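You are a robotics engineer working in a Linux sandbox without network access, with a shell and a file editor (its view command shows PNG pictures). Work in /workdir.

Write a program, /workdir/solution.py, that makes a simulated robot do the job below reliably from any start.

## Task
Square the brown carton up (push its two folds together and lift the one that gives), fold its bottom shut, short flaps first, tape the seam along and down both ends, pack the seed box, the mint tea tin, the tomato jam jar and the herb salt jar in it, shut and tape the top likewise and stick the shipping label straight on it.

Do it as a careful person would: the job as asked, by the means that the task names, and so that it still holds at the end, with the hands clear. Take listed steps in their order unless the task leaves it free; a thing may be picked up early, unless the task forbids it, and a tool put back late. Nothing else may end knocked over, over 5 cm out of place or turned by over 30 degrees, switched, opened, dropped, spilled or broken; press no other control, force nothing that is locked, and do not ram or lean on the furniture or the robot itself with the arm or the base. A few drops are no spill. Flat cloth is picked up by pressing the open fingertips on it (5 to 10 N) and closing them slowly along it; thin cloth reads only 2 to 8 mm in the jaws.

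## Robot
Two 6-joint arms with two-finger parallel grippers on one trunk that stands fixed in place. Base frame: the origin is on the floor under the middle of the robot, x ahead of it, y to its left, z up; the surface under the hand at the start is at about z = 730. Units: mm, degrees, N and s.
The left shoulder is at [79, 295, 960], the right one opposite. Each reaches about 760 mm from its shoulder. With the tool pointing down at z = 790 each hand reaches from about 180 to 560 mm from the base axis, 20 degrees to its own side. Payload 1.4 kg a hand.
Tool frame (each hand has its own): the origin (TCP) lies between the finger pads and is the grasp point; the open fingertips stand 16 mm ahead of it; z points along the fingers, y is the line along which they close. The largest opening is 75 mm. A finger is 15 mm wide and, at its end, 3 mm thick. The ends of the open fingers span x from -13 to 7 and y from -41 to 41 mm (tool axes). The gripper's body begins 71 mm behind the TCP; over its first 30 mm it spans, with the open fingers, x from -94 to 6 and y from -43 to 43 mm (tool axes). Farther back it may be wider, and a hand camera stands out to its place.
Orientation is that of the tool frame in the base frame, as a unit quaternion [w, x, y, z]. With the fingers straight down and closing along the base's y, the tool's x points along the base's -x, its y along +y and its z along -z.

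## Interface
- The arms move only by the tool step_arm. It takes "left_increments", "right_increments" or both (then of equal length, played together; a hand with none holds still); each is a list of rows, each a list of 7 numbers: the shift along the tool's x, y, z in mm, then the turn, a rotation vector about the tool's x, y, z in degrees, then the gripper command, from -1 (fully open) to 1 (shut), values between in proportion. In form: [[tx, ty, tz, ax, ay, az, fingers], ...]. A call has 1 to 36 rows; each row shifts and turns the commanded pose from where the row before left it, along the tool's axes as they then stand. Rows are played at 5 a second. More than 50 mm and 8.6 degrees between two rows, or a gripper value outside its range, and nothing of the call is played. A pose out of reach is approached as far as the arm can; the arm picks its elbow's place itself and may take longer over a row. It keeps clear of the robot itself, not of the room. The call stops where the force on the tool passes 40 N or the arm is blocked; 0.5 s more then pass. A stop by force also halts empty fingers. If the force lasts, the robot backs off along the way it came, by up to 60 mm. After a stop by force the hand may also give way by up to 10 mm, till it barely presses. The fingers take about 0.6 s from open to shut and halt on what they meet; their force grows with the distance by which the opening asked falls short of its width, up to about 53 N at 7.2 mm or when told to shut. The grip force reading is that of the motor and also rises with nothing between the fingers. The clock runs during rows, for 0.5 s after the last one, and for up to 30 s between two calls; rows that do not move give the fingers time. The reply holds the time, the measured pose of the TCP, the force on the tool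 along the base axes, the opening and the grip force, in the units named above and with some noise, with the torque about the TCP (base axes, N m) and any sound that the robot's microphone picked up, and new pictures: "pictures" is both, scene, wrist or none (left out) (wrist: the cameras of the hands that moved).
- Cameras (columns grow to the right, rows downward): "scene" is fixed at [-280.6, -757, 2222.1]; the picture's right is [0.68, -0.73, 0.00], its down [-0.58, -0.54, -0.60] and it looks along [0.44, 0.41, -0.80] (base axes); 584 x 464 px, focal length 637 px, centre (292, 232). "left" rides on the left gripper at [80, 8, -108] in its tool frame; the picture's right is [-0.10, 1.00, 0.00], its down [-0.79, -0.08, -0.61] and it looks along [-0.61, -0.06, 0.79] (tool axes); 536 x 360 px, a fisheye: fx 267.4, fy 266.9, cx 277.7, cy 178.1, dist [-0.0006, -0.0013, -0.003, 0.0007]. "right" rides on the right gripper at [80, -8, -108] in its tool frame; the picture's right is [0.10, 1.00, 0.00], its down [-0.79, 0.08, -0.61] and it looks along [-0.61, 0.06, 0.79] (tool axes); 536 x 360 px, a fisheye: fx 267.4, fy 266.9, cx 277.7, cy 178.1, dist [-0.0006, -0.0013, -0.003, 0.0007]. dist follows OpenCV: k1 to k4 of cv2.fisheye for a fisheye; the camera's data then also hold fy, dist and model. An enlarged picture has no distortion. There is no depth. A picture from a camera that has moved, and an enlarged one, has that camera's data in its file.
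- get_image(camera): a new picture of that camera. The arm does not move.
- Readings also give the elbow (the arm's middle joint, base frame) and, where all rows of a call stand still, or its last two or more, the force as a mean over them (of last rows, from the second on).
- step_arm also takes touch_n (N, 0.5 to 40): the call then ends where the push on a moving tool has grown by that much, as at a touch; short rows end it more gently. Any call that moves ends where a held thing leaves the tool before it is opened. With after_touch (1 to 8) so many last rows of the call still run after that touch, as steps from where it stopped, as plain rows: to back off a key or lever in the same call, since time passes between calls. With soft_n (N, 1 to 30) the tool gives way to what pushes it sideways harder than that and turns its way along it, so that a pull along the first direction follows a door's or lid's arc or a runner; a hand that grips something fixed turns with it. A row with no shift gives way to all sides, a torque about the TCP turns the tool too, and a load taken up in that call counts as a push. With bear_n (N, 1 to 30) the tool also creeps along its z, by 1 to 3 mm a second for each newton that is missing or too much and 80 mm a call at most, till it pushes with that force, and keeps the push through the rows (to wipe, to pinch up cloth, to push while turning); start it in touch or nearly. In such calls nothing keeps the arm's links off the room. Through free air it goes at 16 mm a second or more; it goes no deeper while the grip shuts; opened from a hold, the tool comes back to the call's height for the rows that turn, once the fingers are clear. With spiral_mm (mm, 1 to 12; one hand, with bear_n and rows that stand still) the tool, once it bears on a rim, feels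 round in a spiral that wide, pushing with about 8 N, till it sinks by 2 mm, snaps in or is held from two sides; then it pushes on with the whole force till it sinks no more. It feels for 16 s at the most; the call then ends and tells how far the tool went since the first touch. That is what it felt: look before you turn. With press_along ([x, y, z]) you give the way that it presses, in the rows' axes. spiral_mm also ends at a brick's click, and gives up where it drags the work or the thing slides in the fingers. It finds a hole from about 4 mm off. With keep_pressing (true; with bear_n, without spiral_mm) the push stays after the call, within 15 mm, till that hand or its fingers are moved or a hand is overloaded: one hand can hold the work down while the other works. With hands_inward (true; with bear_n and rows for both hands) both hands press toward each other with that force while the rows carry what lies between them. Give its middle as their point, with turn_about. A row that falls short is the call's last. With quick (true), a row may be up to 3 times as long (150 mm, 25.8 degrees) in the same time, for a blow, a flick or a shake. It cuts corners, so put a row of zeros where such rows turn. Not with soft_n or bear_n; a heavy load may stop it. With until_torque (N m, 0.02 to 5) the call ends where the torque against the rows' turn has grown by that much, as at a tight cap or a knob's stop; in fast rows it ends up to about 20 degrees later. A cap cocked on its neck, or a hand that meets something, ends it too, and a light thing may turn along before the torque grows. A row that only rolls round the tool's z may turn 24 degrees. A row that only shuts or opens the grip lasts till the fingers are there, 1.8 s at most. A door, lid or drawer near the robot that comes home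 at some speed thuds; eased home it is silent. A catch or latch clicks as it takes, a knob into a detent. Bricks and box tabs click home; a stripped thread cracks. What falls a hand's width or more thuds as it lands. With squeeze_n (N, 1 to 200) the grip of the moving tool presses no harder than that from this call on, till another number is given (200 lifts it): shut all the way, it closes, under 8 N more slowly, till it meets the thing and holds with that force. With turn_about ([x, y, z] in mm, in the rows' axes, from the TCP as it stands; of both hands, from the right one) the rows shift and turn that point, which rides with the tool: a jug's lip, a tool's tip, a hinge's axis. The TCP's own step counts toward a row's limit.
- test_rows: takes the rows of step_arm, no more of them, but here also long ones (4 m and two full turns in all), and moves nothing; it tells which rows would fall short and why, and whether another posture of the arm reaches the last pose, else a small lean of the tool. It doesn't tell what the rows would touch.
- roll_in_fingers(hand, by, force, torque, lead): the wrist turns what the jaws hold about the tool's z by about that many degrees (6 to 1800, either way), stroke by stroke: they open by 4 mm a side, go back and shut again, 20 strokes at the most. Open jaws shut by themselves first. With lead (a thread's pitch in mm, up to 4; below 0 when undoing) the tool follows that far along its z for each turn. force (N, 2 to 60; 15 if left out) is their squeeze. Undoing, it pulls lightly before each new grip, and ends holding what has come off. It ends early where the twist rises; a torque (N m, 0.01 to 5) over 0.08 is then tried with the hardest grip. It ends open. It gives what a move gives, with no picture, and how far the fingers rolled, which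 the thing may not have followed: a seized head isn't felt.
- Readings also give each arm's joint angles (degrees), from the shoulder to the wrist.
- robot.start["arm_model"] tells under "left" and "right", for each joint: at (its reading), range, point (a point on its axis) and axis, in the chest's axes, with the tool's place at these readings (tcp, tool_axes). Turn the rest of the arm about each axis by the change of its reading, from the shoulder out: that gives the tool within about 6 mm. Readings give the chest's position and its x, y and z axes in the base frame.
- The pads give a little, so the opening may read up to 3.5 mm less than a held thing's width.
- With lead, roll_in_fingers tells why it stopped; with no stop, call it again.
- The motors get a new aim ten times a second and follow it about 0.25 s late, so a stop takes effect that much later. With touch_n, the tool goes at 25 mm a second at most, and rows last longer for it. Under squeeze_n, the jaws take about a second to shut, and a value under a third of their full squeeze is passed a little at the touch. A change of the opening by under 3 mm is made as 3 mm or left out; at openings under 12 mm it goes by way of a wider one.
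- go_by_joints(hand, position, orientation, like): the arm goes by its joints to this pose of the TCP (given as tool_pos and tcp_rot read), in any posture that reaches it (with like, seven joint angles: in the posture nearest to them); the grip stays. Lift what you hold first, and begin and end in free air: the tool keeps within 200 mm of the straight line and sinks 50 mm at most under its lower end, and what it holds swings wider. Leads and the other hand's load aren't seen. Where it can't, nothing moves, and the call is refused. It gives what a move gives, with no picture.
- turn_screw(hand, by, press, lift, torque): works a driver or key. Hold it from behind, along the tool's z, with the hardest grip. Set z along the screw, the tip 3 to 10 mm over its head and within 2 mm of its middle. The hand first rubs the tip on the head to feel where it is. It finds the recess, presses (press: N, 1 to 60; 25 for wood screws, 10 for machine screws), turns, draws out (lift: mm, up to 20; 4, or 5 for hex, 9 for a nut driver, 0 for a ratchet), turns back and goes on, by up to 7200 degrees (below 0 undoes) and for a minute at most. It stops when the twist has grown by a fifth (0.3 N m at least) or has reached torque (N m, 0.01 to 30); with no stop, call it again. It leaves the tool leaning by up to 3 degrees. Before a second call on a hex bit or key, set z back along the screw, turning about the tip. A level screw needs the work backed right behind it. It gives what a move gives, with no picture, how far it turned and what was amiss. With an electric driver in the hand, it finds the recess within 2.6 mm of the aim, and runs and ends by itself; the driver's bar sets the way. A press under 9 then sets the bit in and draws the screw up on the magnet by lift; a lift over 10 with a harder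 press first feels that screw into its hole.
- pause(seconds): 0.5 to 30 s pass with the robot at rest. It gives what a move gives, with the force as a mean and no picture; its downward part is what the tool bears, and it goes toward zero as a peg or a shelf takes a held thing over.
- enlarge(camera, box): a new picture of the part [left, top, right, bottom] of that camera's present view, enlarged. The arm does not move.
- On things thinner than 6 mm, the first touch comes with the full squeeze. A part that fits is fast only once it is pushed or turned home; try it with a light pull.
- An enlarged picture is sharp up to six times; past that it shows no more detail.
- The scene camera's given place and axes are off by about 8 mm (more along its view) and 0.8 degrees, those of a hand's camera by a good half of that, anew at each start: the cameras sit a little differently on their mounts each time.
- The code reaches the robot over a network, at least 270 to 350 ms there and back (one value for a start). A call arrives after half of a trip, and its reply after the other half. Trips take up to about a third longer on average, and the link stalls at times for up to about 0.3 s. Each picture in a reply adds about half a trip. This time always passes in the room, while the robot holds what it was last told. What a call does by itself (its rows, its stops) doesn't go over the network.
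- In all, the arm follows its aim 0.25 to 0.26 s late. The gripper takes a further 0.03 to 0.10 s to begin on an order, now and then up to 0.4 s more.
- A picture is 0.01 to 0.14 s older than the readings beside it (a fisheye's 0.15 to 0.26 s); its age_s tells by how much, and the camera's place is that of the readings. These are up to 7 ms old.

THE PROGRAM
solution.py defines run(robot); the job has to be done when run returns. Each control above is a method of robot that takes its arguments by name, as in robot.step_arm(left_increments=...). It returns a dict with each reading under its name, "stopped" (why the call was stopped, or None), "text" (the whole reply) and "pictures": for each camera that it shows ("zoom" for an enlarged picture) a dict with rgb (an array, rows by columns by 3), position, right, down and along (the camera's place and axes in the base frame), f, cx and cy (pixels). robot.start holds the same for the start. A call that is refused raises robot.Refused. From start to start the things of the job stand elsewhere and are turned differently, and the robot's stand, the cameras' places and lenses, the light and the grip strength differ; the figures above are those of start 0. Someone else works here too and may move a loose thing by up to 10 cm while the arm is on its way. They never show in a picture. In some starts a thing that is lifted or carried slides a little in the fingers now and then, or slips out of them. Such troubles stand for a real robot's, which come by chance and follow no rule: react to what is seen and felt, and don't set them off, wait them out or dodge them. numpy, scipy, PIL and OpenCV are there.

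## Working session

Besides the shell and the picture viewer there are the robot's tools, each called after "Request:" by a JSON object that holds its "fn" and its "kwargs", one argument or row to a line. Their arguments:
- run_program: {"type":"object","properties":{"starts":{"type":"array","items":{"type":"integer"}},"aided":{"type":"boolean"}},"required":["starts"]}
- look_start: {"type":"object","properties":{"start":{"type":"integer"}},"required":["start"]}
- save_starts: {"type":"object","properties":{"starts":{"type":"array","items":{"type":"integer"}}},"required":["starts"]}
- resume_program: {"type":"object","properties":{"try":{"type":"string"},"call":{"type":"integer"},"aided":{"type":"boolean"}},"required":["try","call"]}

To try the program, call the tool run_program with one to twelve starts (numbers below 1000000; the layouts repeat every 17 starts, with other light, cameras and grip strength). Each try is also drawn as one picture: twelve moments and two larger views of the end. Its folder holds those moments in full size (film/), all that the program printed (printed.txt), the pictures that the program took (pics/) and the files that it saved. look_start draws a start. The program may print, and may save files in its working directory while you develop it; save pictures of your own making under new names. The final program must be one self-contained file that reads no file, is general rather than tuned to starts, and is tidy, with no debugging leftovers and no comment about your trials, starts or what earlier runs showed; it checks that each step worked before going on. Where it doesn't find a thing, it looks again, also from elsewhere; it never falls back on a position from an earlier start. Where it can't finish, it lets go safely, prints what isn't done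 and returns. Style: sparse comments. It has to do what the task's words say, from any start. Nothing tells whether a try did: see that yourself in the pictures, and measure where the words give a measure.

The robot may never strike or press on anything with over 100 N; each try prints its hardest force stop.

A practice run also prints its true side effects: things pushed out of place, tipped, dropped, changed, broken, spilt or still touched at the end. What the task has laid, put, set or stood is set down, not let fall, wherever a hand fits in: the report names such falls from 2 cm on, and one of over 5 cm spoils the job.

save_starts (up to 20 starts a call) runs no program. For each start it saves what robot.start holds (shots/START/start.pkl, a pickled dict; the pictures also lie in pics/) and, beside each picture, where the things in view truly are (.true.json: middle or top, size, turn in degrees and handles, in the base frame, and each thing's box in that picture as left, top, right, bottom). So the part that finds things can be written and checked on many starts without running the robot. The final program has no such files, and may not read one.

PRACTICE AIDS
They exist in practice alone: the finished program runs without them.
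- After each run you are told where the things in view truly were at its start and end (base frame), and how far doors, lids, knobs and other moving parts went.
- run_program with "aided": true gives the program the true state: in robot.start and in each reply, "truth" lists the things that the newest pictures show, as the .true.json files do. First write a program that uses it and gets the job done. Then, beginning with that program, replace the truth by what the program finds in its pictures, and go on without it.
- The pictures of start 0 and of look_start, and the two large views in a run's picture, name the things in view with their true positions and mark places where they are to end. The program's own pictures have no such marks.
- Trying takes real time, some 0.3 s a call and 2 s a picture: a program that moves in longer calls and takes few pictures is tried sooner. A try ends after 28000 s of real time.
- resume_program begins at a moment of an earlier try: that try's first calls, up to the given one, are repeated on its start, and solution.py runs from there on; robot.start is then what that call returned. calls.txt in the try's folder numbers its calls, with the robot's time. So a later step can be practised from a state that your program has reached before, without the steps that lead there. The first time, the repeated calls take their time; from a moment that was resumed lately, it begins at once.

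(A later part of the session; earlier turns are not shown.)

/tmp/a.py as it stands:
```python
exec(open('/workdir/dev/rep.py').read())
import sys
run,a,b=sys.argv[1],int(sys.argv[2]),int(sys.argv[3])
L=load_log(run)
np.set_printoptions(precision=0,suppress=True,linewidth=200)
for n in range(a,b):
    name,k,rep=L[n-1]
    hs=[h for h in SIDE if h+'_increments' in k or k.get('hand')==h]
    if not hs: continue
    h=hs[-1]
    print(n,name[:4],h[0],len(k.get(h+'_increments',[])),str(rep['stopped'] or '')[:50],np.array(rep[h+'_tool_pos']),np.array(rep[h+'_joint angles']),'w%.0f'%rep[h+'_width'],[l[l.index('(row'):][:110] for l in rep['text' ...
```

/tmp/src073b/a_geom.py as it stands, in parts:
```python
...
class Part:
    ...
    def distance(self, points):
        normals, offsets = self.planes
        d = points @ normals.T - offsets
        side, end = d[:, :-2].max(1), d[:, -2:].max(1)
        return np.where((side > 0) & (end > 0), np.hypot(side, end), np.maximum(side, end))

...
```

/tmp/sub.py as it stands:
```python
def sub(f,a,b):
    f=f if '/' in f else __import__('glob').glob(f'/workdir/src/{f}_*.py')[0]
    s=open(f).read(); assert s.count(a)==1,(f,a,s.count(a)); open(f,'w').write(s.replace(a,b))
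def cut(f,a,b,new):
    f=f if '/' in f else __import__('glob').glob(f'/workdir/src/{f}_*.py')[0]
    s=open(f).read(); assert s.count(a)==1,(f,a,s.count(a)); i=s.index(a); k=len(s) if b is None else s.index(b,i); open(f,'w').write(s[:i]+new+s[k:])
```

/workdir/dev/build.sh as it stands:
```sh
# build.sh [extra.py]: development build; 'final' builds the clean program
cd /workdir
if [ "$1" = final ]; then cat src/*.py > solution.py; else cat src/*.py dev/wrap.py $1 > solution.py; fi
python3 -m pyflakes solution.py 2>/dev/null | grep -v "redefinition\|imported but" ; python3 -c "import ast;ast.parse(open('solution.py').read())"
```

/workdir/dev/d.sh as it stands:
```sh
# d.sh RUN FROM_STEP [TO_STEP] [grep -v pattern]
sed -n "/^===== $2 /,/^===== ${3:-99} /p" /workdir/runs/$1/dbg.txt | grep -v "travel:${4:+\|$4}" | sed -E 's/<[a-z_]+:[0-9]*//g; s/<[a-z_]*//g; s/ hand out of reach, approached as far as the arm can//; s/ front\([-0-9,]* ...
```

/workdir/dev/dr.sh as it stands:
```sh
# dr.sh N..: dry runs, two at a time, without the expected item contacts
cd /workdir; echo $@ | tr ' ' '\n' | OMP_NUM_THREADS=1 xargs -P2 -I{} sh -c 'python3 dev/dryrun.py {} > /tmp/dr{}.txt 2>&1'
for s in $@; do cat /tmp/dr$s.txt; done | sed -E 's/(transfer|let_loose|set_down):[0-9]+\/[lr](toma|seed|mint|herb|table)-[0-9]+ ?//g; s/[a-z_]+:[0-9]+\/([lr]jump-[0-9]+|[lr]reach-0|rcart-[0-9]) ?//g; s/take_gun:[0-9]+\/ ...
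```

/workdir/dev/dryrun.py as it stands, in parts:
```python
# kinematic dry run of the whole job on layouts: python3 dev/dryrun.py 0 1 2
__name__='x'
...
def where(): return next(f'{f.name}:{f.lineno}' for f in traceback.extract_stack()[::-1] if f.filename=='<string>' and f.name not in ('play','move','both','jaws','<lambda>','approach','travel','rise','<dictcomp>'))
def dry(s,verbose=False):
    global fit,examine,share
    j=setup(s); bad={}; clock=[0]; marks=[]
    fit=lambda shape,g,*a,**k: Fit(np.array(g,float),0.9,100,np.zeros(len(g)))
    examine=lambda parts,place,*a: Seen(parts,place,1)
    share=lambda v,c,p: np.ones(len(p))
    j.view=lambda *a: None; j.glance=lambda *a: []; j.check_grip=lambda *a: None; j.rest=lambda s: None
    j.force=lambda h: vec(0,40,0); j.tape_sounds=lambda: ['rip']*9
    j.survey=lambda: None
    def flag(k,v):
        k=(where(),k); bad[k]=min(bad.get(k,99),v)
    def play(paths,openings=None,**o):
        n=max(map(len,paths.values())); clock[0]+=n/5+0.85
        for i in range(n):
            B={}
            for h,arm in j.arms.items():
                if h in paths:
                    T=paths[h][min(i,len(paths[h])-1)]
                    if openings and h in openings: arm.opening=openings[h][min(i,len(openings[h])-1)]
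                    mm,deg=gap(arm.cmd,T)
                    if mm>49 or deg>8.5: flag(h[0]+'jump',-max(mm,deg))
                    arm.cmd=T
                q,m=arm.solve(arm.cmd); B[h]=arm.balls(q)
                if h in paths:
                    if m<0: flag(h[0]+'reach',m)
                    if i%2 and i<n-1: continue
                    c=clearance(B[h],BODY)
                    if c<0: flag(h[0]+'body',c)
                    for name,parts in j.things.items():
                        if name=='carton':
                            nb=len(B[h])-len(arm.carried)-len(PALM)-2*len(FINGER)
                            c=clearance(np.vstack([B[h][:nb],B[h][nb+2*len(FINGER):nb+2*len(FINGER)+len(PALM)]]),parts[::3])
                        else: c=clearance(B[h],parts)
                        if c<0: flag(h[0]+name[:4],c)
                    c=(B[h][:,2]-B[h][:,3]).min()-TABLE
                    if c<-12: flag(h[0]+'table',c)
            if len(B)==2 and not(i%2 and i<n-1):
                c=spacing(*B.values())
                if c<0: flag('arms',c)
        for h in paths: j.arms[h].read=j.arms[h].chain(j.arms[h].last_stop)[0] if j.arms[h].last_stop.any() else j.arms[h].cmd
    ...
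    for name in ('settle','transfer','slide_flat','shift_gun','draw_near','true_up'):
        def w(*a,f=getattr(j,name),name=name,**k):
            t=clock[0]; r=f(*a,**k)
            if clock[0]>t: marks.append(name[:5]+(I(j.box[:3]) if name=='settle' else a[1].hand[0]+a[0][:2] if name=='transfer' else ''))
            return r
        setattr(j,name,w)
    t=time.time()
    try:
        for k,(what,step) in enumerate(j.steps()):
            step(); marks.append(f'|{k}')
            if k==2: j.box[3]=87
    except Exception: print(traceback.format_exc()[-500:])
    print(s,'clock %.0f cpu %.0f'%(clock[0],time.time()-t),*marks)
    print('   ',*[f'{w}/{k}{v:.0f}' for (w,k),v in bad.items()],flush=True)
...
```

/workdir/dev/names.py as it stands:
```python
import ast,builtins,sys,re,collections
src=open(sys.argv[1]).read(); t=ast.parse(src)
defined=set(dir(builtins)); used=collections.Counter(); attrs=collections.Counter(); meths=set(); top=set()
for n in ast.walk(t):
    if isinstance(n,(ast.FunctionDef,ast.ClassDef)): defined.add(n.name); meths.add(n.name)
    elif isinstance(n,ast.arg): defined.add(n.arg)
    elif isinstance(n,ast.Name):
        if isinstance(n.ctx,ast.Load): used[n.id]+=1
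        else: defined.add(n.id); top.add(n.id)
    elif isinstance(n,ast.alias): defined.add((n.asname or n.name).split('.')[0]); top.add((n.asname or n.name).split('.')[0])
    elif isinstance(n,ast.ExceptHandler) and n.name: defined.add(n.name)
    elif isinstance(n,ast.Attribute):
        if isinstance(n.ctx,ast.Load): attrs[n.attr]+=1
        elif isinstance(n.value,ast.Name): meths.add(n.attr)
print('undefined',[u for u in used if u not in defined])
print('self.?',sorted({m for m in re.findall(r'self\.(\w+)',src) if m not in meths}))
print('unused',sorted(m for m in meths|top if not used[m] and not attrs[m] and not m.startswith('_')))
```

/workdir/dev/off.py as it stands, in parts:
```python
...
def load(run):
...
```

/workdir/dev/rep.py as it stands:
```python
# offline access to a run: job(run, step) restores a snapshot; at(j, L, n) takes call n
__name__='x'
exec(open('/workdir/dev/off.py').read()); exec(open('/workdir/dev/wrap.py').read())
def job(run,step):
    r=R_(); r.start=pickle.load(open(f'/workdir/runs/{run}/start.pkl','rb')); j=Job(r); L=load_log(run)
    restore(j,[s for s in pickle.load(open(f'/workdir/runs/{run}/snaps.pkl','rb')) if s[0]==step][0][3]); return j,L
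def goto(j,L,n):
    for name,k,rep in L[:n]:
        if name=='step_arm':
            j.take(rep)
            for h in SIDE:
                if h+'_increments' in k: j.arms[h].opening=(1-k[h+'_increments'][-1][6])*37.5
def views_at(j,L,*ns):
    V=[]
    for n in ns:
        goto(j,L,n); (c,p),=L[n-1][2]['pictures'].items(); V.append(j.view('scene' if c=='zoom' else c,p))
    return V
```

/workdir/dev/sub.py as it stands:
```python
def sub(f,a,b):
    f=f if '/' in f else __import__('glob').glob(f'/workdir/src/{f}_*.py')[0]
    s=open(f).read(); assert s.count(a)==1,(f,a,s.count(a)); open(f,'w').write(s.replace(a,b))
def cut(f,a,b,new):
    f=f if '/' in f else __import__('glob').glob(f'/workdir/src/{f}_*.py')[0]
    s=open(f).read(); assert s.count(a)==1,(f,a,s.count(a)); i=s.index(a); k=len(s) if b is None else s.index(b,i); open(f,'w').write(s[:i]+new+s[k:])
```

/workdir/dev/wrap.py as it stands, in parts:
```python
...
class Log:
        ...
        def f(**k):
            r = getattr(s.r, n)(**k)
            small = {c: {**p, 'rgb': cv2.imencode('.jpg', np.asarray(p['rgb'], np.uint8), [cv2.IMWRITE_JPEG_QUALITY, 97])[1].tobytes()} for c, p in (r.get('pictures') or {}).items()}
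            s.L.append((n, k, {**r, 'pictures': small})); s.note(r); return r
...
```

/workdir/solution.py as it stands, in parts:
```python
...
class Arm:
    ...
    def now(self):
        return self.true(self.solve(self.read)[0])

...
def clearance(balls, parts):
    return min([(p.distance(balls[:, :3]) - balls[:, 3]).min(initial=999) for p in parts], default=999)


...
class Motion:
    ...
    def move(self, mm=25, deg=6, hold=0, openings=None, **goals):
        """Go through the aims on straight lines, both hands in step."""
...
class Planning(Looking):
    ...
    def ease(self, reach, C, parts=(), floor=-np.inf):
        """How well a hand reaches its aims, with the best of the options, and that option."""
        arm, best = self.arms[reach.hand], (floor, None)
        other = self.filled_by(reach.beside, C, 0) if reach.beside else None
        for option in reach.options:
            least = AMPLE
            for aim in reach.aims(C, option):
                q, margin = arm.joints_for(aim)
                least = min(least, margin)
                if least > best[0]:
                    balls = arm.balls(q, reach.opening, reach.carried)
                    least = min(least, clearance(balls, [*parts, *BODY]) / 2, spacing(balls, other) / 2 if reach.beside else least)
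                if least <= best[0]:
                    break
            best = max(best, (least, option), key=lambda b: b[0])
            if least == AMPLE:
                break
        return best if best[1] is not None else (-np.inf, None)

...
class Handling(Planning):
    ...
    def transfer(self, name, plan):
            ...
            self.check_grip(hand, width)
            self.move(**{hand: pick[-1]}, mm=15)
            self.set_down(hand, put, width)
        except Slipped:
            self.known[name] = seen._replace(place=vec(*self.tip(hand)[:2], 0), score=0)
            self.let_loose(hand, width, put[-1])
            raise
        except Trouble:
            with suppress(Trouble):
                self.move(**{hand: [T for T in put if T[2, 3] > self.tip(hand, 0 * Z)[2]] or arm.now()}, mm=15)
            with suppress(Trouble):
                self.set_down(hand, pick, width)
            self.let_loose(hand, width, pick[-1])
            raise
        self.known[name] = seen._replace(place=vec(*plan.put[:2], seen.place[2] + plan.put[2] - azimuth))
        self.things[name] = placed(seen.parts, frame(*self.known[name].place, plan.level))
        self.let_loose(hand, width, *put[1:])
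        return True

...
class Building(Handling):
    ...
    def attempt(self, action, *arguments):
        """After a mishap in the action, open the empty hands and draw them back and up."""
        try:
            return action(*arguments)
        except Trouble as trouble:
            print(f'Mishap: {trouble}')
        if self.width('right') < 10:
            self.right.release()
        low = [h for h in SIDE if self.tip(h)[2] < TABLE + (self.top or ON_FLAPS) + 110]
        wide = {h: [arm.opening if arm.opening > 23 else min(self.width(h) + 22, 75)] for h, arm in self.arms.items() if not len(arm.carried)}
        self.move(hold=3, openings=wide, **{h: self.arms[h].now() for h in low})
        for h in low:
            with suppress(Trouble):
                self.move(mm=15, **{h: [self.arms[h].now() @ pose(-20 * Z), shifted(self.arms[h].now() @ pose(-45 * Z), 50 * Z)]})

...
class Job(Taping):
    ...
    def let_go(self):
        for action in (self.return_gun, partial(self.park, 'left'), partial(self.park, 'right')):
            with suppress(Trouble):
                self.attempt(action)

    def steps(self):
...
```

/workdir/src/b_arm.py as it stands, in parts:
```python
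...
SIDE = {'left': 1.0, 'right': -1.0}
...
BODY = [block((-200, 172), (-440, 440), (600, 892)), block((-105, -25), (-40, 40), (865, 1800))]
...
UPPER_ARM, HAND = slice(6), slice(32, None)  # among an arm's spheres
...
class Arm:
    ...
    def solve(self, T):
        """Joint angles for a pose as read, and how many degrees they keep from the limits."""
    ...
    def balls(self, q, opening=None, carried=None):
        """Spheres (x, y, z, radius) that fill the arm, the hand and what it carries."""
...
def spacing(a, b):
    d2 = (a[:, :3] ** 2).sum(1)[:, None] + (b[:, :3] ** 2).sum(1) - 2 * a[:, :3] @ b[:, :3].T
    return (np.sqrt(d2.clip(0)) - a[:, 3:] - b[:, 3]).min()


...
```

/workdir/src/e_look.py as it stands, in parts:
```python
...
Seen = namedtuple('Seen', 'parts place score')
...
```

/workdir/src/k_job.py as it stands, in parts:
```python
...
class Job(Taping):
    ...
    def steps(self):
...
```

```bash
cd /workdir && W=150 sh dev/d.sh 073_start98 6 7 'zzzz' | grep -B22 -A22 ' 282 t'; W=150 sh dev/d.sh 072_start25 6 7 'zzzz' | grep -B7 -A5 ' 305 t\| 256 t'; W=150 sh dev/d.sh 072_start38 4 5 'zzzz' | grep -B5 -A25 ' 214 t'; python3 /tmp/a.py 073_start98 278 285 | cut -c1-250; cat /tmp/drA.txt
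```

```text
TRANSFER False mint tea tin left ease5.5 0 (293,156,-32) (469,268,-4)
    fit (349,-149,7,91,-2,1,-3,-1) q0.89 n171 [0.8 0.9 0.4 0.6 5.  1.3 1.4 1.7] 3
BOX (349,-149,7,91,-2,1,-3,-1) true 
  259 t814 drag:1533 R(292,291,758) f(-1,-3,6) w0 
  260 t820 drag:1534 R(293,211,810) f(1,2,-2) w0 
NOTE seed box (254,180,112) 0.82 (0,0,10) None
  261 t821 drag:1536 R(293,208,809) f(0,1,-2) w75 
NOTE seed box (255,186,111) 0.71 (0,0,10) None
NOTE mint tea tin (315,89,239) 0.77 (0,10,0) None
  267 t844 transfer:1454 L(316,87,752) f(0,0,2) w74 
  268 t847 transfer:1455 L(315,87,752) f(0,0,3) w52 
  269 t849 transfer:1464 L(319,86,828) f(0,-1,-2) w52 
  271 t855 set_down:1485 L(470,268,773) f(-0,0,0) w52 
  272 t857 set_down:1486 L(469,268,753) f(-0,0,3) w52 
  273 t859 let_loose:1491 L(470,268,753) f(-0,0,2) w63 
  274 t861 let_loose:1494 L(474,268,827) f(0,0,-2) w63 
TRANSFER True mint tea tin left ease5.5 10 (311,95,329) (469,268,-4)
NOTE seed box (255,182,112) 0.64 (0,0,10) None
  277 t870 transfer:1454 L(250,181,736) f(-0,-0,1) w68 
  278 t873 transfer:1455 L(251,180,735) f(-1,1,1) w46 
  279 t875 transfer:1464 L(253,180,811) f(-0,-0,-2) w46 
  281 t881 set_down:1485 L(289,111,756) f(-1,-0,4) w46 
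  282 t883 set_down:1486 L(289,116,748) f(-9,-1,30) w46 
  283 t885 let_loose:1491 L(287,114,747) f(-11,-4,30) w56 
  284 t887 let_loose:1494 L(293,109,809) f(-0,-0,-2) w57 
TRANSFER True seed box left ease0.7 -10 (255,186,381) (293,108,-39)
    fit (349,-149,7,91,-1,1,-4,-0) q0.88 n176 [0.8 0.9 0.5 0.7 2.  1.3 1.5 1.7] 3
BOX (349,-149,7,91,-1,1,-4,-0) true 
NOTE seed box (294,110,-311) 0.71 (0,0,10) None
  291 t904 transfer:1454 R(292,110,743) f(0,-1,1) w68 
  292 t906 transfer:1455 R(293,110,742) f(-1,-2,1) w46 
  293 t908 transfer:1464 R(294,110,815) f(-0,-0,-2) w46 
  295 t917 set_down:1485 R(386,-144,776) f(-0,-1,1) w46 
  296 t920 set_down:1486 R(388,-147,760) f(-3,1,8) w46 
  297 t922 let_loose:1491 R(389,-147,760) f(-0,0,0) w58 
  298 t926 let_loose:1494 R(390,-146,948) f(-0,0,-1) w58 
TRANSFER True seed box right ease4.5 0 (293,108,-219) (395,-143,97,24)
NOTE mint tea tin (460,269,84) 0.84 (0,0,10) None
TRANSFER False mint tea tin left ease5.5 0 (469,268,-4) (277,108,-42)
NOTE mint tea tin (459,269,84) 0.66 (0,0,10) None
  308 t962 transfer:1454 L(457,270,763) f(0,-0,1) w74 
  309 t965 transfer:1455 L(457,269,762) f(1,-0,2) w52 
  310 t967 transfer:1464 L(458,269,836) f(0,-0,-2) w52 
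  312 t973 set_down:1485 L(308,92,783) f(0,1,0) w52 
  313 t975 set_down:1486 L(308,92,763) f(-0,-0,1) w52 
BOX (426,-120,7,92,1,-1,-2,3) true 
place_for (426,-120,7)
NOTE seed box (569,242,-329) 0.56 (0,0,10) None
  251 t793 transfer:1450 L(574,234,741) f(-0,-0,1) w68 
  252 t795 transfer:1451 L(575,233,740) f(-0,-0,0) w47 
  253 t798 transfer:1455 L(576,233,815) f(-0,1,-2) w47 
  255 t804 set_down:1474 L(333,120,758) f(0,-0,1) w47 
  256 t806 set_down:1475 L(346,113,748) f(-6,4,19) w46 
  257 t808 let_loose:1480 L(338,119,741) f(-1,1,3) w57 
  258 t811 let_loose:1483 L(338,117,817) f(0,1,-1) w57 
TRANSFER True seed box left ease5.3 35 (566,252,-55) (326,124,-33)
    fit (425,-119,7,92,1,-0,-2,2) q0.95 n221 [0.6 1.1 0.3 0.9 2.1 2.  0.7 1.2] 2
BOX (425,-119,7,92,1,-0,-2,2) true 
--
  296 t937 let_loose:1483 R(413,-47,972) f(3,1,0) w63 
TRANSFER True mint tea tin right ease4.9 -26 (326,92,142) (418,-50,-83,8)
NOTE tomato jam jar (599,353,-643) 0.63 (0,0,10) None
  300 t953 transfer:1450 L(605,352,766) f(-0,-0,1) w72 
  301 t956 transfer:1451 L(606,351,764) f(-4,-0,1) w49 
  302 t958 transfer:1455 L(606,351,838) f(1,1,-3) w49 
  304 t965 set_down:1474 L(379,79,785) f(-0,-0,-2) w49 
  305 t967 set_down:1475 L(376,80,774) f(-8,1,30) w49 
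  306 t970 let_loose:1480 L(377,78,778) f(-1,0,0) w61 
  307 t972 let_loose:1483 L(384,74,840) f(0,-0,-1) w61 
TRANSFER True tomato jam jar left ease5.4 22 (614,348,0) (374,76,9)
    fit (425,-119,7,92,1,0,-2,2) q0.95 n221 [0.6 1.1 0.3 0.8 1.8 2.  0.7 1.3] 2
BOX (425,-119,7,92,1,0,-2,2) true 
        roller (1,161,45)
  209 t661 lay_tape:2141 R(613,-350,1129) f(-4,0,-6) w22 L(428,-40,987) f(-1,-1,-2) w0 
        roller (-0,-191,46)
TAPE (True, True, True)
  213 t678 lay_gun:1984 R(402,-575,752) f(-0,-1,7) w22 
  214 t679 lay_gun:1985 R(403,-573,749) f(-8,2,21) w22 
  215 t681 lay_gun:1988 R(402,-573,749) f(-7,2,23) w22 
  216 t683 lay_gun:1989 R(401,-577,738) f(-1,0,4) w55 
NOTE gun (438,-543,24) 1.00 (0,0,10) None
  217 t684 lay_gun:1992 R(403,-579,822) f(1,0,-1) w55 
    fit (438,-132,40,91,87,90,90,90) q0.89 n217 [0.6 0.8 0.6 0.5 2.4 2.8 2.9 2.8] 3
    fit (438,-132,40,91,54,87,64,87) q0.83 n200 [0.6 0.8 0.6 0.6 5.2 2.8 1.4 2.8] 3
BOX (438,-132,40,91,87,90,90,90) true 
===== 5 turn the carton upright call 221
278 step l 5  [258. 175. 752.] [ 18.  30.   0. 130.  28.  81.  44.] w46 []
279 step l 6  [261. 175. 829.] [ 18.  16.   0. 126.  45.  81.  44.] w46 []
280 step l 15  [293. 100. 826.] [38. 35.  0. 98. 57. 87.  4.] w46 []
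281 step l 8  [290. 102. 771.] [ 39.  41.   0. 102.  48.  87.   4.] w46 []
282 step l 6  [289. 107. 762.] [ 39.  43.   0. 102.  47.  90.   4.] w46 []
283 step l 4  [287. 105. 762.] [ 40.  42.   0. 102.  46.  89.   4.] w56 []
284 step l 6  [294. 101. 825.] [39. 34.  0. 98. 56. 88.  3.] w57 []
```

```bash
cd /workdir && cat > /tmp/q.py <<'E'
exec(open('/workdir/dev/rep.py').read())
np.set_printoptions(precision=0,suppress=True,linewidth=200)
for run,ns in (('073_start98',(280,281,282,283)),('072_start25',(255,256,304,305,306))):
    j,L=job(run,6)
    for n in ns:
        rep=L[n-1][2]; q=np.delete(rep['left_joint angles'],2); B=j.left.balls(q,rep['left_width'])
        d=BODY[0].distance(B[:,:3])-B[:,3]; k=d.argmin()
        R=j.right.balls(np.delete(rep['right_joint angles'],2),75)
        print(run,n,q,'body %.0f'%d.min(),k,B[k],'other %.0f'%spacing(B,R),'low %.0f'%(B[:,2]-B[:,3]).min(),rep['left_force'],rep['left_ft_torque'],[l for l in rep['text'].splitlines() if 'reach' in l or 'heard' in l])
# closest approaches to the body in all runs, with the force
import glob
out=[]
for d in sorted(glob.glob('runs/073_*')):
    run=d[5:]
    if run.endswith('78'): continue
    j,L=job(run,3)
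    for n,(name,k,rep) in enumerate(L):
        if name!='step_arm': continue
        for h in SIDE:
            if h+'_increments' in k and rep[h+'_tool_pos'][0]<340:
                B=j.arms[h].balls(np.delete(rep[h+'_joint angles'],2),rep[h+'_width']); dd=BODY[0].distance(B[:,:3])-B[:,3]; i=dd.argmin()
                if dd[i]<12: out.append((round(dd[i]),run[9:],n+1,h[0],int(i),B[i,:3].round().tolist(),round(np.linalg.norm(rep[h+'_force']))))
for o in sorted(out)[:25]: print(o)
E
timeout 200 python3 /tmp/q.py; cat /tmp/drA.txt
```

```text
073_start98 280 [38. 35. 98. 57. 87.  4.] body 79 90 [244. 148. 959.  19.] other 301 low 810 [-1.5, 0.6, -0.6] [-0.06, -0.01, 0.03] []
073_start98 281 [ 39.  41. 102.  48.  87.   4.] body 53 90 [243. 149. 906.  19.] other 312 low 755 [-1.2, -0.4, 3.7] [-0.12, -0.32, -0.03] []
073_start98 282 [ 39.  43. 102.  47.  90.   4.] body 50 90 [240. 149. 898.  19.] other 312 low 745 [-8.7, -1.4, 30.5] [-0.88, -3.51, -0.37] []
073_start98 283 [ 40.  42. 102.  46.  89.   4.] body 48 90 [239. 149. 897.  19.] other 310 low 745 [-10.9, -4.9, 29.2] [-0.69, -3.64, -0.71] []
072_start25 255 [ 34.  17. 147. -20.  92.  -2.] body 17 90 [208. 201. 821.  19.] other 391 low 756 [0.3, -0.4, 1.1] [0.01, 0.03, -0.05] []
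072_start25 256 [ 34.  22. 148. -29.  92.  -2.] body 26 90 [217. 195. 801.  19.] other 393 low 745 [-5.7, 4.2, 18.1] [-0.04, 0.18, -0.03] []
072_start25 304 [ 38.  29. 110.  24. 107.  43.] body 58 90 [249.  56. 878.  19.] other 317 low 783 [-0.5, -0.3, -1.6] [0.0, 0.06, -0.03] []
072_start25 305 [ 39.  31. 111.  23. 108.  43.] body 57 90 [248.  57. 869.  19.] other 318 low 772 [-7.6, 0.9, 29.0] [0.02, -0.22, 0.03] []
072_start25 306 [ 39.  30. 110.  23. 108.  43.] body 57 90 [248.  56. 873.  19.] other 316 low 777 [-0.2, 0.2, 0.3] [0.01, 0.03, 0.01] []
(-2, '98', 258, 'r', 75, [186.0, 235.0, 858.0], 2)
(0, '98', 259, 'r', 75, [188.0, 235.0, 802.0], 7)
(2, '98', 260, 'r', 75, [190.0, 154.0, 855.0], 3)
(2, '98', 261, 'r', 75, [190.0, 152.0, 854.0], 3)
(2, '98', 277, 'l', 90, [193.0, 158.0, 885.0], 1)
(3, '98', 278, 'l', 90, [194.0, 158.0, 884.0], 2)
(5, '98', 485, 'r', 86, [184.0, -46.0, 899.0], 9)
(7, '98', 58, 'l', 63, [195.0, -98.0, 871.0], 2)
(7, '98', 59, 'l', 63, [195.0, -99.0, 855.0], 12)
(7, '98', 89, 'l', 56, [189.0, -47.0, 899.0], 2)
(9, '98', 90, 'l', 56, [190.0, -48.0, 904.0], 1)
(10, '90', 203, 'l', 90, [196.0, -73.0, 908.0], 2)
(10, '98', 57, 'l', 58, [197.0, -32.0, 901.0], 2)
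(10, '98', 453, 'l', 90, [201.0, -39.0, 892.0], 3)
2 clock 1383 cpu 172 translmi translto |0 slide |1 |2 true_ |3 settl(485,-135,41) shift |4 |5 settl(470,-165,8) draw_ draw_ translse transrse translmi transrmi translto transrto translhe transrhe |6 settl(485,-165,0) |7 settl(470,-135,36) |8 shift |9 settl(485,-135,30) |10
    drag_flat:1708/ltable-12 0 spread_flaps:1806/rreach-1 drag:1545/lseed-18 drag:1546/lseed-20 lay_tape:2154/arms-3 
6 clock 1271 cpu 145 translto |0 slide |1 |2 true_ |3 settl(485,-135,41) shift |4 |5 settl(470,-165,8) translse transrse translmi transrmi transrto translhe transrhe |6 settl(485,-165,0) |7 settl(470,-135,36) |8 shift |9 settl(485,-135,30) |10
    0 spread_flaps:1806/rreach-1 lay_tape:2154/arms-3 
```

```bash
cd /workdir && (sh dev/dr.sh 13 10 16 3 8 11 > /tmp/drB.txt 2>&1 &) ; sh dev/build.sh final; python3 dev/names.py solution.py; grep -n "#" solution.py | grep -v -- "-----" | sed 's/.*#/#/' | cut -c1-170; grep -n "print(\|open(\|import " solution.py; sed -n 1,12p solution.py; awk '{ if (length($0)>175) n++ } END {print n+0, "long lines"}' solution.py
```

```text
undefined []
self.? []
unused ['run']
# N m per radian
# degrees by which the joints stay behind
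# degrees that the readings miss, per metre of the hand's lever
# A tool pose, and the force that the tool is to exert at one of its points.
# among an arm's spheres
# Hue (degrees), saturation and brightness, once the table is made white.
# half of the carton's inner sizes
# How the carton stands, named by the height of its upper creases.
# The tape gun on its side, x from the handle to the roller.
# The label on its feeder, x pointing away from the edge that stands free.
# A thing's shape as it rests, its place (x, y, yaw) and how sure that is.
# What one hand has to reach in a step: aims(frame, option) for one of the options.
# Standing the tube up: its angle, the share of the way, the hand's roll and the lift.
# The following frames lie on the carton's axis, at the height of the long flaps' creases.
# how the wall on the table moves while the carton is opened
# What a step asks of the carton's place: the hands' reach, the room on the table, how far it may stand over the edge
# and spheres that it has to leave free.
# degrees from the joints' limits, or half the mm from other things
# Where the items go in the carton, and by how much they may lean outwards as they are set down on an edge.
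# where both hands reach an item, in the carton's frame
# more room is kept from the long flaps, whose edges catch the hand
# carrying skews the open tube
# The soft wrist springs forward as the roller clears the edge, so it is set down again where it left the card.
2:import itertools
3:from collections import namedtuple
4:from contextlib import suppress
5:from functools import cached_property, partial, reduce
7:import cv2
8:import numpy as np
9:from scipy.optimize import least_squares
1246:def footprint(task, place):
1285:        ground = footprint(task, place)
1307:        return np.vstack([footprint(task, place)] + [self.filled_by(r, C, self.ease(r, C, parts)[1]) for r in task.reaches])
1317:            balls += [self.sweep(task, top, place, self.fixtures(task)), footprint(task, (here + place) / 2)]
1582:                print(f'{name}: {trouble}')
1689:            print(f'Mishap: {trouble}')
2186:        print('The tape may have a gap.')
2295:        print(f'Stopped: {trouble}. Not done: {", ".join(what for what, _ in steps)}.')
"""Build a carton, pack it, seal it and label it. Units: mm, degrees, N."""
import itertools
from collections import namedtuple
from contextlib import suppress
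from functools import cached_property, partial, reduce

import cv2
import numpy as np
from scipy.optimize import least_squares

X, Y, Z = np.eye(3)
TABLE = 730.0
7 long lines
```

```bash
cd /workdir && pkill -f dr.sh; pkill xargs; pkill -f dryrun.py; python3 - <<'E'
s=open('dev/dryrun.py').read()
s=s.replace("    j.survey=lambda: None\n","""    j.survey=lambda: None
    rng=np.random.default_rng(s+int(time.time())%1000); dropped=dict.fromkeys(SIDE,False); faults=[]
    examine=lambda parts,place,*a: Seen(parts,place,1 if rng.random()>0.3 else 0.35)
    j.search=lambda name,*a: j.known[name]._replace(score=1,place=j.known[name].place if j.known[name].score else np.r_[home[name][:2],j.known[name].place[2]])
    home={n:k.place for n,k in j.known.items()}
    j.overview=lambda *a: None; j.find_inside=lambda n: False
    j.width=lambda h: 0 if dropped[h] else 22 if len(j.arms[h].carried) else max(j.arms[h].opening,3.5)
    j.hold_still=lambda hs: None
""")
s=s.replace("        for i in range(n):\n            B={}\n","""        fault=rng.integers(n) if rng.random()<0.03 else None
        for h in paths:
            if openings and h in openings and max(openings[h])>5: dropped[h]=False
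        for i in range(n):
            B={}
            if i==fault:
                for h in paths: j.arms[h].read=j.arms[h].cmd
                slip=[h for h in paths if len(j.arms[h].carried) and rng.random()<0.6]
                marks.append('!'+'S'*bool(slip)+where().split(':')[0])
                for h in slip: dropped[h]=True
                raise (Slipped if slip else Trouble)('injected')
""")
s=s.replace("                    arm.cmd=T\n","""                    dq=abs(arm.solve(T)[0]-arm.solve(arm.cmd)[0]).max()
                    if dq>45: flag(h[0]+'flip',-dq)
                    arm.cmd=T
""")
s=s.replace("    except Exception: print(traceback.format_exc()[-500:])","    except Exception as e: print('ESCAPE',repr(e),[f'{f.name}:{f.lineno}' for f in traceback.extract_tb(e.__traceback__)])")
s=s.replace("""        for k,(what,step) in enumerate(j.steps()):
            step(); marks.append(f'|{k}')
""","""        for k,(what,step) in enumerate(j.steps()):
            try: step()
            except Exception as e: print('ESCAPE',repr(e),[f'{f.name}:{f.lineno}' for f in traceback.extract_tb(e.__traceback__)])
            marks.append(f'|{k}')
""")
open('dev/faultrun.py','w').write(s)
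open('dev/fr.sh','w').write(open('dev/dr.sh').read().replace('dryrun','faultrun').replace('/tmp/dr','/tmp/fr'))
E
timeout 560 sh dev/fr.sh 0 13 3 10 2>&1 | grep -v "injected$"
```

```text
0 clock 1506 cpu 153 translto |0 slide |1 !raise_tube |2 true_ !park |3 settl(425,-135,36) !come_back shift |4 settl(425,-135,16) !swing_round |5 translse transrse translmi transrmi !park !transfer translto !park !park transrto translhe transrhe |6 settl(485,-150,0) !fold_long |7 !carry !park settl(470,-135,36) !Sfetch_gun |8 !Slay_gun shift |9 |10
    park:934/rreach-3 park:935/rreach-2 lay_tape:2154/arms-8 lay_tape:2157/arms-3 attempt:1697/rreach-3 park:932/rreach-2 look_for_gun:2030/rgun-5 
13 clock 1350 cpu 164 translmi |0 slide |1 |2 true_ !fold_short !fold_long |3 settl(395,-195,31) |4 settl(395,-195,8) !swing_round |5 settl(365,-195,8) translse transrse translmi !transfer transrmi !park !come_back transrto translhe transrhe |6 settl(410,-210,-8) |7 settl(410,-180,31) !Slay_tape !park |8 |9 !park !lay_label |10
    open_up:1725/rgun-0 open_up:1726/rgun-6 open_up:1728/rgun-6 attempt:1697/rreach-17 park:932/rreach-16 
The tape may have a gap.
3 clock 1743 cpu 166 |0 slide |1 !raise_tube |2 true_ |3 settl(425,-135,36) shift !take_gun !look !Slay_tape !park !lay_tape !Slay_tape !Slay_tape |4 settl(425,-135,16) !swing_round !attempt |5 !park translse transrse translmi !set_down !Stransfer !look translmi transrmi transrto !set_down !Sset_down !Stransfer translhe transrhe |6 settl(485,-150,0) |7 settl(425,-150,31) |8 shift |9 !take_label !lay_label |10
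    
The tape may have a gap.
10 clock 1578 cpu 182 translse |0 slide !open_up |1 !raise_tube |2 true_ !park |3 settl(425,-165,36) shift !take_gun !lay_tape !Slay_tape !fetch_gun !Slay_tape !lay_tape !lay_gun |4 settl(425,-195,16) |5 translse transrse transrmi !Sset_down !set_down transrto !transfer transrhe |6 settl(395,-210,-8) !fold_short !attempt !attempt !fold_long !park |7 settl(425,-165,31) |8 shift |9 settl(455,-195,30) !take_label |10
    raise_tube:1761/lbody-1 raise_tube:1762/lbody-1 raise_tube:1763/lbody-2 attempt:1697/rreach-7 take_gun:1993/rreach-6 lay_tape:2154/arms-1 
```

```bash
cd /workdir && python3 - <<'E'
exec(open('/tmp/sub.py').read())
sub('i',"""            print(f'Mishap: {trouble}')
""","""            print(f'Mishap in {action.__name__}: {trouble}')
""")
sub('i',"""        self.move(hold=3, openings=wide, **{h: self.arms[h].now() for h in low})
""","""        with suppress(Trouble):
            self.move(hold=3, openings=wide, **{h: self.arms[h].now() for h in low})
""")
sub('k',"""        for action in (self.return_gun, partial(self.park, 'left'), partial(self.park, 'right')):
            with suppress(Trouble):
                self.attempt(action)
""","""        for action, *arguments in ((self.return_gun,), (self.park, 'left'), (self.park, 'right')):
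            with suppress(Trouble):
                self.attempt(action, *arguments)
""")
sub('g',"""                    least = min(least, clearance(balls, [*parts, *BODY]) / 2, spacing(balls, other) / 2 if reach.beside else least)
""","""                    apart = spacing(balls, other) if reach.beside else np.inf
                    least = min(least, min(clearance(balls, [*parts, *BODY]), spacing(balls[UPPER_ARM], balls[HAND]), apart) / 2)
""")
E
grep -n "attempt(\|with_gun" src/*.py | sed 's/.*self\.\(attempt\|with_gun\)/\1/' | sort | uniq | tr '\n' ';'; echo
sh dev/build.sh final; python3 dev/names.py solution.py
cat > /tmp/smoke.py <<'E'
# the final file, driven by recorded replies: checks import, run() and the first calls
import pickle,runpy,numpy as np,cv2,sys
g={}; __name__='x'
exec(open('/workdir/dev/rep.py').read(),g)
L=g['load_log']('073_start54'); start=pickle.load(open('/workdir/runs/073_start54/start.pkl','rb'))
S=runpy.run_path('/workdir/solution.py')
class R:
    class Refused(Exception): pass
    def __init__(s): s.start=start; s.n=0; s.last=start
    def __getattr__(s,name):
        def f(**k):
            if s.n<40 and L[s.n][0]==name:
                s.n+=1
                if name=='step_arm': s.last=L[s.n-1][2]
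                return L[s.n-1][2]
            if name=='step_arm' and s.n>=99: return s.last
            print('recording left at call',s.n+1,name); s.n=99; raise RuntimeError('end of recording')
        return f
S['run'](R()); print('run returned')
E
python3 /tmp/smoke.py; timeout 400 sh dev/fr.sh 8 16 2>&1 | grep -v "injected$"
```

```text
attempt(action):;attempt(action, *arguments);attempt(self.carry, goal);attempt(self.drag_flat, goal);attempt(self.fold_long);attempt(self.fold_short);attempt(self.lay_label, P, tilt);attempt(self.lay_tape) or False;attempt(self.look_for_gun);attempt(self.open_up, push);attempt(self.raise_tube, place);attempt(self.return_gun);attempt(self.spread_flaps);attempt(self.swing_round);attempt(self.take_label, tilt, shy);attempt(self.true_up, pulls.pop(0));src/i_carton.py:12:    def attempt(self, action, *arguments):;src/j_tape.py:139:    def with_gun(self, action):;with_gun(self.fetch_gun);with_gun(self.ready_gun);with_gun, self.gun_back_home)),;
undefined []
self.? []
unused ['run']
recording left at call 41 step_arm
Stopped: end of recording. Not done: square the carton up, stand it bottom up, fold the bottom shut, tape the bottom, turn the carton upright, pack the items, fold the top shut, tape the top, put the tape gun back, stick the label on.
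run returned
8 clock 1960 cpu 147 translse translto |0 |1 |2 true_ |3 settl(425,-150,36) shift !Slay_tape !lay_tape !lay_tape |4 !hold_sides settl(425,-150,16) |5 settl(425,-150,8) translse transrse !transfer transrmi translto !transfer transrto translhe transrhe |6 settl(440,-195,-8) |7 settl(425,-150,31) !lay_tape !park !Slay_tape !look_for_gun |8 !lay_gun |9 !take_label |10
    transfer:1477/llabe-3 set_down:1496/llabe-1 lay_tape:2156/arms-2 
16 clock 1738 cpu 158 translse |0 slide |1 |2 !true_up !park !fold_short |3 settl(425,-165,36) !take_gun shift !Sfetch_gun !lay_tape !Slay_tape !park !look |4 settl(425,-165,16) |5 translse transrse !transfer transrmi !come_back transrto transrhe |6 settl(425,-195,-8) !fold_long |7 settl(425,-150,31) !lay_tape !look |8 shift |9 !take_label !lay_label |10
    attempt:1699/rreach-17 park:932/rreach-16 park:934/rreach-10 park:935/rreach-9 attempt:1696/rgun-3 attempt:1699/rgun-3 
```

```bash
cd /workdir && rm -rf /tmp/src074 && cp -r src /tmp/src074 && cp solution.py /tmp/solution074.py && grep -c "develop\|pickle" solution.py; ls runs | grep -c "_start\(91\|95\|104\|69\|72\|75\|82\|101\|93\|107\|115\|96\)$"
```

```text
0
0
```

Request:
{"fn": "run_program", "kwargs": {
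  "starts": [91,95,104,69,72,75,82,101,93,107,115,96]
}}

```text
start 91: the program ran to its end; ended at 1469 s after 488 calls; force stops 0; side effects: none; picture: runs/074_start91/film.png
truly, at the start (base frame, mm): brown carton middle [468.0, -92.0, 732.0], turned -74.0 degrees; seed box middle [647.0, 27.0, 745.0], turned 126.0 degrees; brown carton inside top [425.0, -105.0, 813.0], turned -74.0 degrees; mint tea tin middle [450.0, 219.0, 762.0], turned -144.0 degrees; tomato jam jar middle [411.0, 108.0, 761.0], turned -159.0 degrees; herb salt jar middle [570.0, 338.0, 759.0], turned -17.0 degrees; shipping label middle [651.0, 180.0, 805.0], turned -92.0 degrees; brown carton left bottom flap middle [374.0, -84.0, 738.0], turned to 0.0 degrees (shut 90.0, open 0.0); brown carton front bottom flap middle [380.0, -118.0, 732.0], turned to 0.0 degrees (shut 90.0, open 0.0); brown carton left wall middle [458.0, -59.0, 738.0], turned to 2.0 degrees (shut 90.0, open 0.0); brown carton back bottom flap middle [426.0, -272.0, 741.0], turned to 0.0 degrees (shut 90.0, open 0.0); brown carton left top flap middle [542.0, -34.0, 738.0], turned to 0.0 degrees (shut 90.0, open 0.0); brown carton back wall middle [513.0, -246.0, 741.0], turned to 178.0 degrees (shut 90.0, open 0.0); brown carton right bottom flap middle [439.0, -304.0, 735.0], turned to -0.0 degrees (shut 90.0, open 0.0); brown carton front top flap middle [556.0, -67.0, 732.0], turned to 0.0 degrees (shut 90.0, open 0.0); brown carton right wall middle [523.0, -280.0, 735.0], turned to 2.0 degrees (shut 90.0, open 0.0)
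truly, at the end (base frame, mm): brown carton middle [539.0, -46.0, 782.0], turned -47.0 degrees; shipping label middle [457.0, -131.0, 835.0], turned -137.0 degrees; brown carton back top flap middle [450.0, -131.0, 833.0], turned to 90.1 degrees (shut 90.0, open 0.0); brown carton back wall middle [420.0, -159.0, 782.0], turned to 90.2 degrees (shut 90.0, open 0.0); brown carton right top flap middle [532.0, -158.0, 829.0], turned to 89.8 degrees (shut 90.0, open 0.0); brown carton left top flap middle [427.0, -47.0, 829.0], turned to 89.8 degrees (shut 90.0, open 0.0); brown carton right wall middle [560.0, -187.0, 782.0], turned to 89.8 degrees (shut 90.0, open 0.0); brown carton front top flap middle [509.0, -74.0, 833.0], turned to 90.1 degrees (shut 90.0, open 0.0); brown carton back bottom flap middle [450.0, -131.0, 732.0], turned to 90.0 degrees (shut 90.0, open 0.0); red tape gun middle [548.0, -452.0, 759.0], turned -2.0 degrees; brown carton left wall middle [399.0, -18.0, 782.0], turned to 89.8 degrees (shut 90.0, open 0.0)
truly, parts that move: brown carton left bottom flap turns from 90 (shut) to 0 (open) degrees: 0 at the start, 0 to 109.1 on the way, 89.7 at the end; brown carton front bottom flap turns from 90 (shut) to 0 (open) degrees: 0 at the start, 0 to 90.3 on the way, 90 at the end; brown carton left wall turns from 90 (shut) to 0 (open) degrees: 2 at the start, 2 to 135 on the way, 89.8 at the end; brown carton back bottom flap turns from 90 (shut) to 0 (open) degrees: 0 at the start, -17.6 to 90.3 on the way, 90 at the end; brown carton left top flap turns from 90 (shut) to 0 (open) degrees: 0 at the start, 0 to 98.5 on the way, 89.8 at the end; brown carton back wall turns from 90 (shut) to 0 (open) degrees: 178 at the start, 45 to 178 on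 the way, 90.2 at the end; brown carton right bottom flap turns from 90 (shut) to 0 (open) degrees: -0 at the start, -0 to 110.9 on the way, 89.7 at the end; brown carton front top flap turns from 90 (shut) to 0 (open) degrees: 0 at the start, -9.5 to 90.3 on the way, 90.1 at the end

start 95: the program ran to its end; ended at 1129 s after 360 calls; force stops 0; side effects: none; picture: runs/074_start95/film.png
truly, at the start (base frame, mm): brown carton middle [360.0, -237.0, 732.0], turned -90.0 degrees; seed box middle [383.0, -24.0, 745.0], turned -135.0 degrees; brown carton inside top [315.0, -237.0, 813.0], turned -90.0 degrees; mint tea tin middle [226.0, 143.0, 762.0], turned 56.0 degrees; tomato jam jar middle [228.0, -81.0, 761.0], turned 12.0 degrees; herb salt jar middle [342.0, 90.0, 759.0], turned 73.0 degrees; shipping label middle [495.0, 28.0, 805.0], turned -90.0 degrees; wooden tray middle [380.0, 446.0, 747.0], turned -90.0 degrees; brown carton left bottom flap middle [273.0, -202.0, 738.0], turned to 0.0 degrees (shut 90.0, open 0.0); brown carton left wall middle [360.0, -202.0, 738.0], turned to 2.0 degrees (shut 90.0, open 0.0); brown carton front bottom flap middle [269.0, -237.0, 732.0], turned to 0.0 degrees (shut 90.0, open 0.0); brown carton left top flap middle [447.0, -202.0, 738.0], turned to 0.0 degrees (shut 90.0, open 0.0); brown carton front top flap middle [451.0, -237.0, 732.0], turned to 0.0 degrees (shut 90.0, open 0.0); brown carton back bottom flap middle [269.0, -397.0, 741.0], turned to 0.0 degrees (shut 90.0, open 0.0); brown carton back wall middle [360.0, -397.0, 741.0], turned to 178.0 degrees (shut 90.0, open 0.0); brown carton right bottom flap middle [273.0, -432.0, 735.0], turned to -0.0 degrees (shut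 90.0, open 0.0)
truly, at the end (base frame, mm): brown carton middle [315.0, -263.0, 861.0], turned -30.0 degrees; seed box middle [310.0, 205.0, 745.0], turned -22.0 degrees; mint tea tin middle [226.0, 143.0, 762.0], turned 56.0 degrees; tomato jam jar middle [228.0, -81.0, 761.0], turned 12.0 degrees; herb salt jar middle [342.0, 90.0, 759.0], turned 73.0 degrees; shipping label middle [495.0, 28.0, 805.0], turned -90.0 degrees; brown carton front bottom flap middle [327.0, -242.0, 945.0], turned to 37.0 degrees (shut 90.0, open 0.0); brown carton right bottom flap middle [422.0, -230.0, 910.0], turned to 87.3 degrees (shut 90.0, open 0.0); brown carton left bottom flap middle [290.0, -155.0, 911.0], turned to 86.4 degrees (shut 90.0, open 0.0); brown carton back bottom flap middle [383.0, -147.0, 940.0], turned to 46.8 degrees (shut 90.0, open 0.0); brown carton right wall middle [457.0, -250.0, 861.0], turned to 89.5 degrees (shut 90.0, open 0.0); brown carton left wall middle [255.0, -134.0, 861.0], turned to 89.5 degrees (shut 90.0, open 0.0); brown carton front top flap middle [315.0, -263.0, 770.0], turned to 0.7 degrees (shut 90.0, open 0.0); brown carton back wall middle [397.0, -122.0, 861.0], turned to 90.5 degrees (shut 90.0, open 0.0); wooden tray middle [380.0, 446.0, 747.0], turned -90.0 degrees; brown carton right top flap middle [456.0, -250.0, 774.0], turned to 1.3 degrees (shut 90.0, open 0.0)
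truly, parts that move: brown carton left bottom flap turns from 90 (shut) to 0 (open) degrees: 0 at the start, 0 to 105.5 on the way, 86.4 at the end; brown carton left wall turns from 90 (shut) to 0 (open) degrees: 2 at the start, 2 to 135 on the way, 89.5 at the end; brown carton front bottom flap turns from 90 (shut) to 0 (open) degrees: 0 at the start, -0.3 to 74.1 on the way, 37 at the end; brown carton left top flap turns from 90 (shut) to 0 (open) degrees: 0 at the start, -1.2 to 10.6 on the way, -0.3 at the end; brown carton front top flap turns from 90 (shut) to 0 (open) degrees: 0 at the start, -1.4 to 1.6 on the way, 0.7 at the end; brown carton back bottom flap turns from 90 (shut) to 0 (open) degrees: 0 at the start, -19.9 to 90.3 on the way, 46.8 at the end; brown carton back wall turns from 90 (shut) to 0 (open) degrees: 178 at the start, 45 to 178 on the way, 90.5 at the end; brown carton right bottom flap turns from 90 (shut) to 0 (open) degrees: -0 at the start, -0 to 113.9 on the way, 87.3 at the end
Mishap in lay_tape: stopped in row 7 (left hand): the held thing left the tool; the commanded pose is now the measured one
Mishap in lay_tape: stopped in row 8 (left hand): the held thing left the tool; the commanded pose is now the measured one
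Mishap in lay_tape: stopped in row 7 (left hand): the held thing left the tool; the commanded pose is now the measured one
Mishap in lay_tape: stopped in row 8 (left hand): the held thing left the tool; the commanded pose is now the measured one
Mishap in return_gun: stopped in row 19 (right hand): the held thing left the tool; the commanded pose is now the measured one
Stopped: the tape does not hold. Not done: tape the bottom, turn the carton upright, pack the items, fold the top shut, tape the top, put the tape gun back, stick the label on.

start 104: the program ran to its end; ended at 1578 s after 531 calls; force stops 1, the hardest at 40 N; side effects: none; picture: runs/074_start104/film.png
truly, at the start (base frame, mm): brown carton middle [514.0, -158.0, 732.0], turned -96.0 degrees; seed box middle [716.0, -10.0, 745.0], turned 98.0 degrees; brown carton inside top [470.0, -154.0, 813.0], turned -96.0 degrees; mint tea tin middle [402.0, 155.0, 762.0], turned 0.0 degrees; tomato jam jar middle [510.0, 41.0, 761.0], turned 177.0 degrees; herb salt jar middle [521.0, 170.0, 759.0], turned 111.0 degrees; shipping label middle [698.0, 140.0, 805.0], turned -116.0 degrees; brown carton back bottom flap middle [407.0, -308.0, 741.0], turned to 0.0 degrees (shut 90.0, open 0.0); brown carton front bottom flap middle [423.0, -149.0, 732.0], turned to 0.0 degrees (shut 90.0, open 0.0); brown carton left bottom flap middle [431.0, -114.0, 738.0], turned to 0.0 degrees (shut 90.0, open 0.0); brown carton right bottom flap middle [408.0, -343.0, 735.0], turned to -0.0 degrees (shut 90.0, open 0.0); brown carton back wall middle [498.0, -317.0, 741.0], turned to 178.0 degrees (shut 90.0, open 0.0); brown carton left wall middle [518.0, -123.0, 738.0], turned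 to 2.0 degrees (shut 90.0, open 0.0); brown carton right wall middle [495.0, -352.0, 735.0], turned to 2.0 degrees (shut 90.0, open 0.0); wooden tray middle [530.0, 546.0, 747.0], turned -90.0 degrees; brown carton back top flap middle [589.0, -327.0, 741.0], turned to 0.0 degrees (shut 90.0, open 0.0)
truly, at the end (base frame, mm): brown carton middle [555.0, -113.0, 782.0], turned -52.0 degrees; shipping label middle [466.0, -196.0, 835.0], turned -143.0 degrees; brown carton back top flap middle [458.0, -189.0, 833.0], turned to 90.1 degrees (shut 90.0, open 0.0); brown carton back wall middle [426.0, -214.0, 782.0], turned to 90.1 degrees (shut 90.0, open 0.0); brown carton right top flap middle [537.0, -224.0, 829.0], turned to 89.8 degrees (shut 90.0, open 0.0); brown carton left top flap middle [443.0, -104.0, 829.0], turned to 89.8 degrees (shut 90.0, open 0.0); brown carton front top flap middle [523.0, -138.0, 833.0], turned to 90.1 degrees (shut 90.0, open 0.0); brown carton right wall middle [562.0, -256.0, 782.0], turned to 89.9 degrees (shut 90.0, open 0.0); brown carton back bottom flap middle [458.0, -189.0, 732.0], turned to 90.0 degrees (shut 90.0, open 0.0); brown carton left wall middle [418.0, -72.0, 782.0], turned to 89.9 degrees (shut 90.0, open 0.0); wooden tray middle [530.0, 546.0, 747.0], turned -90.0 degrees
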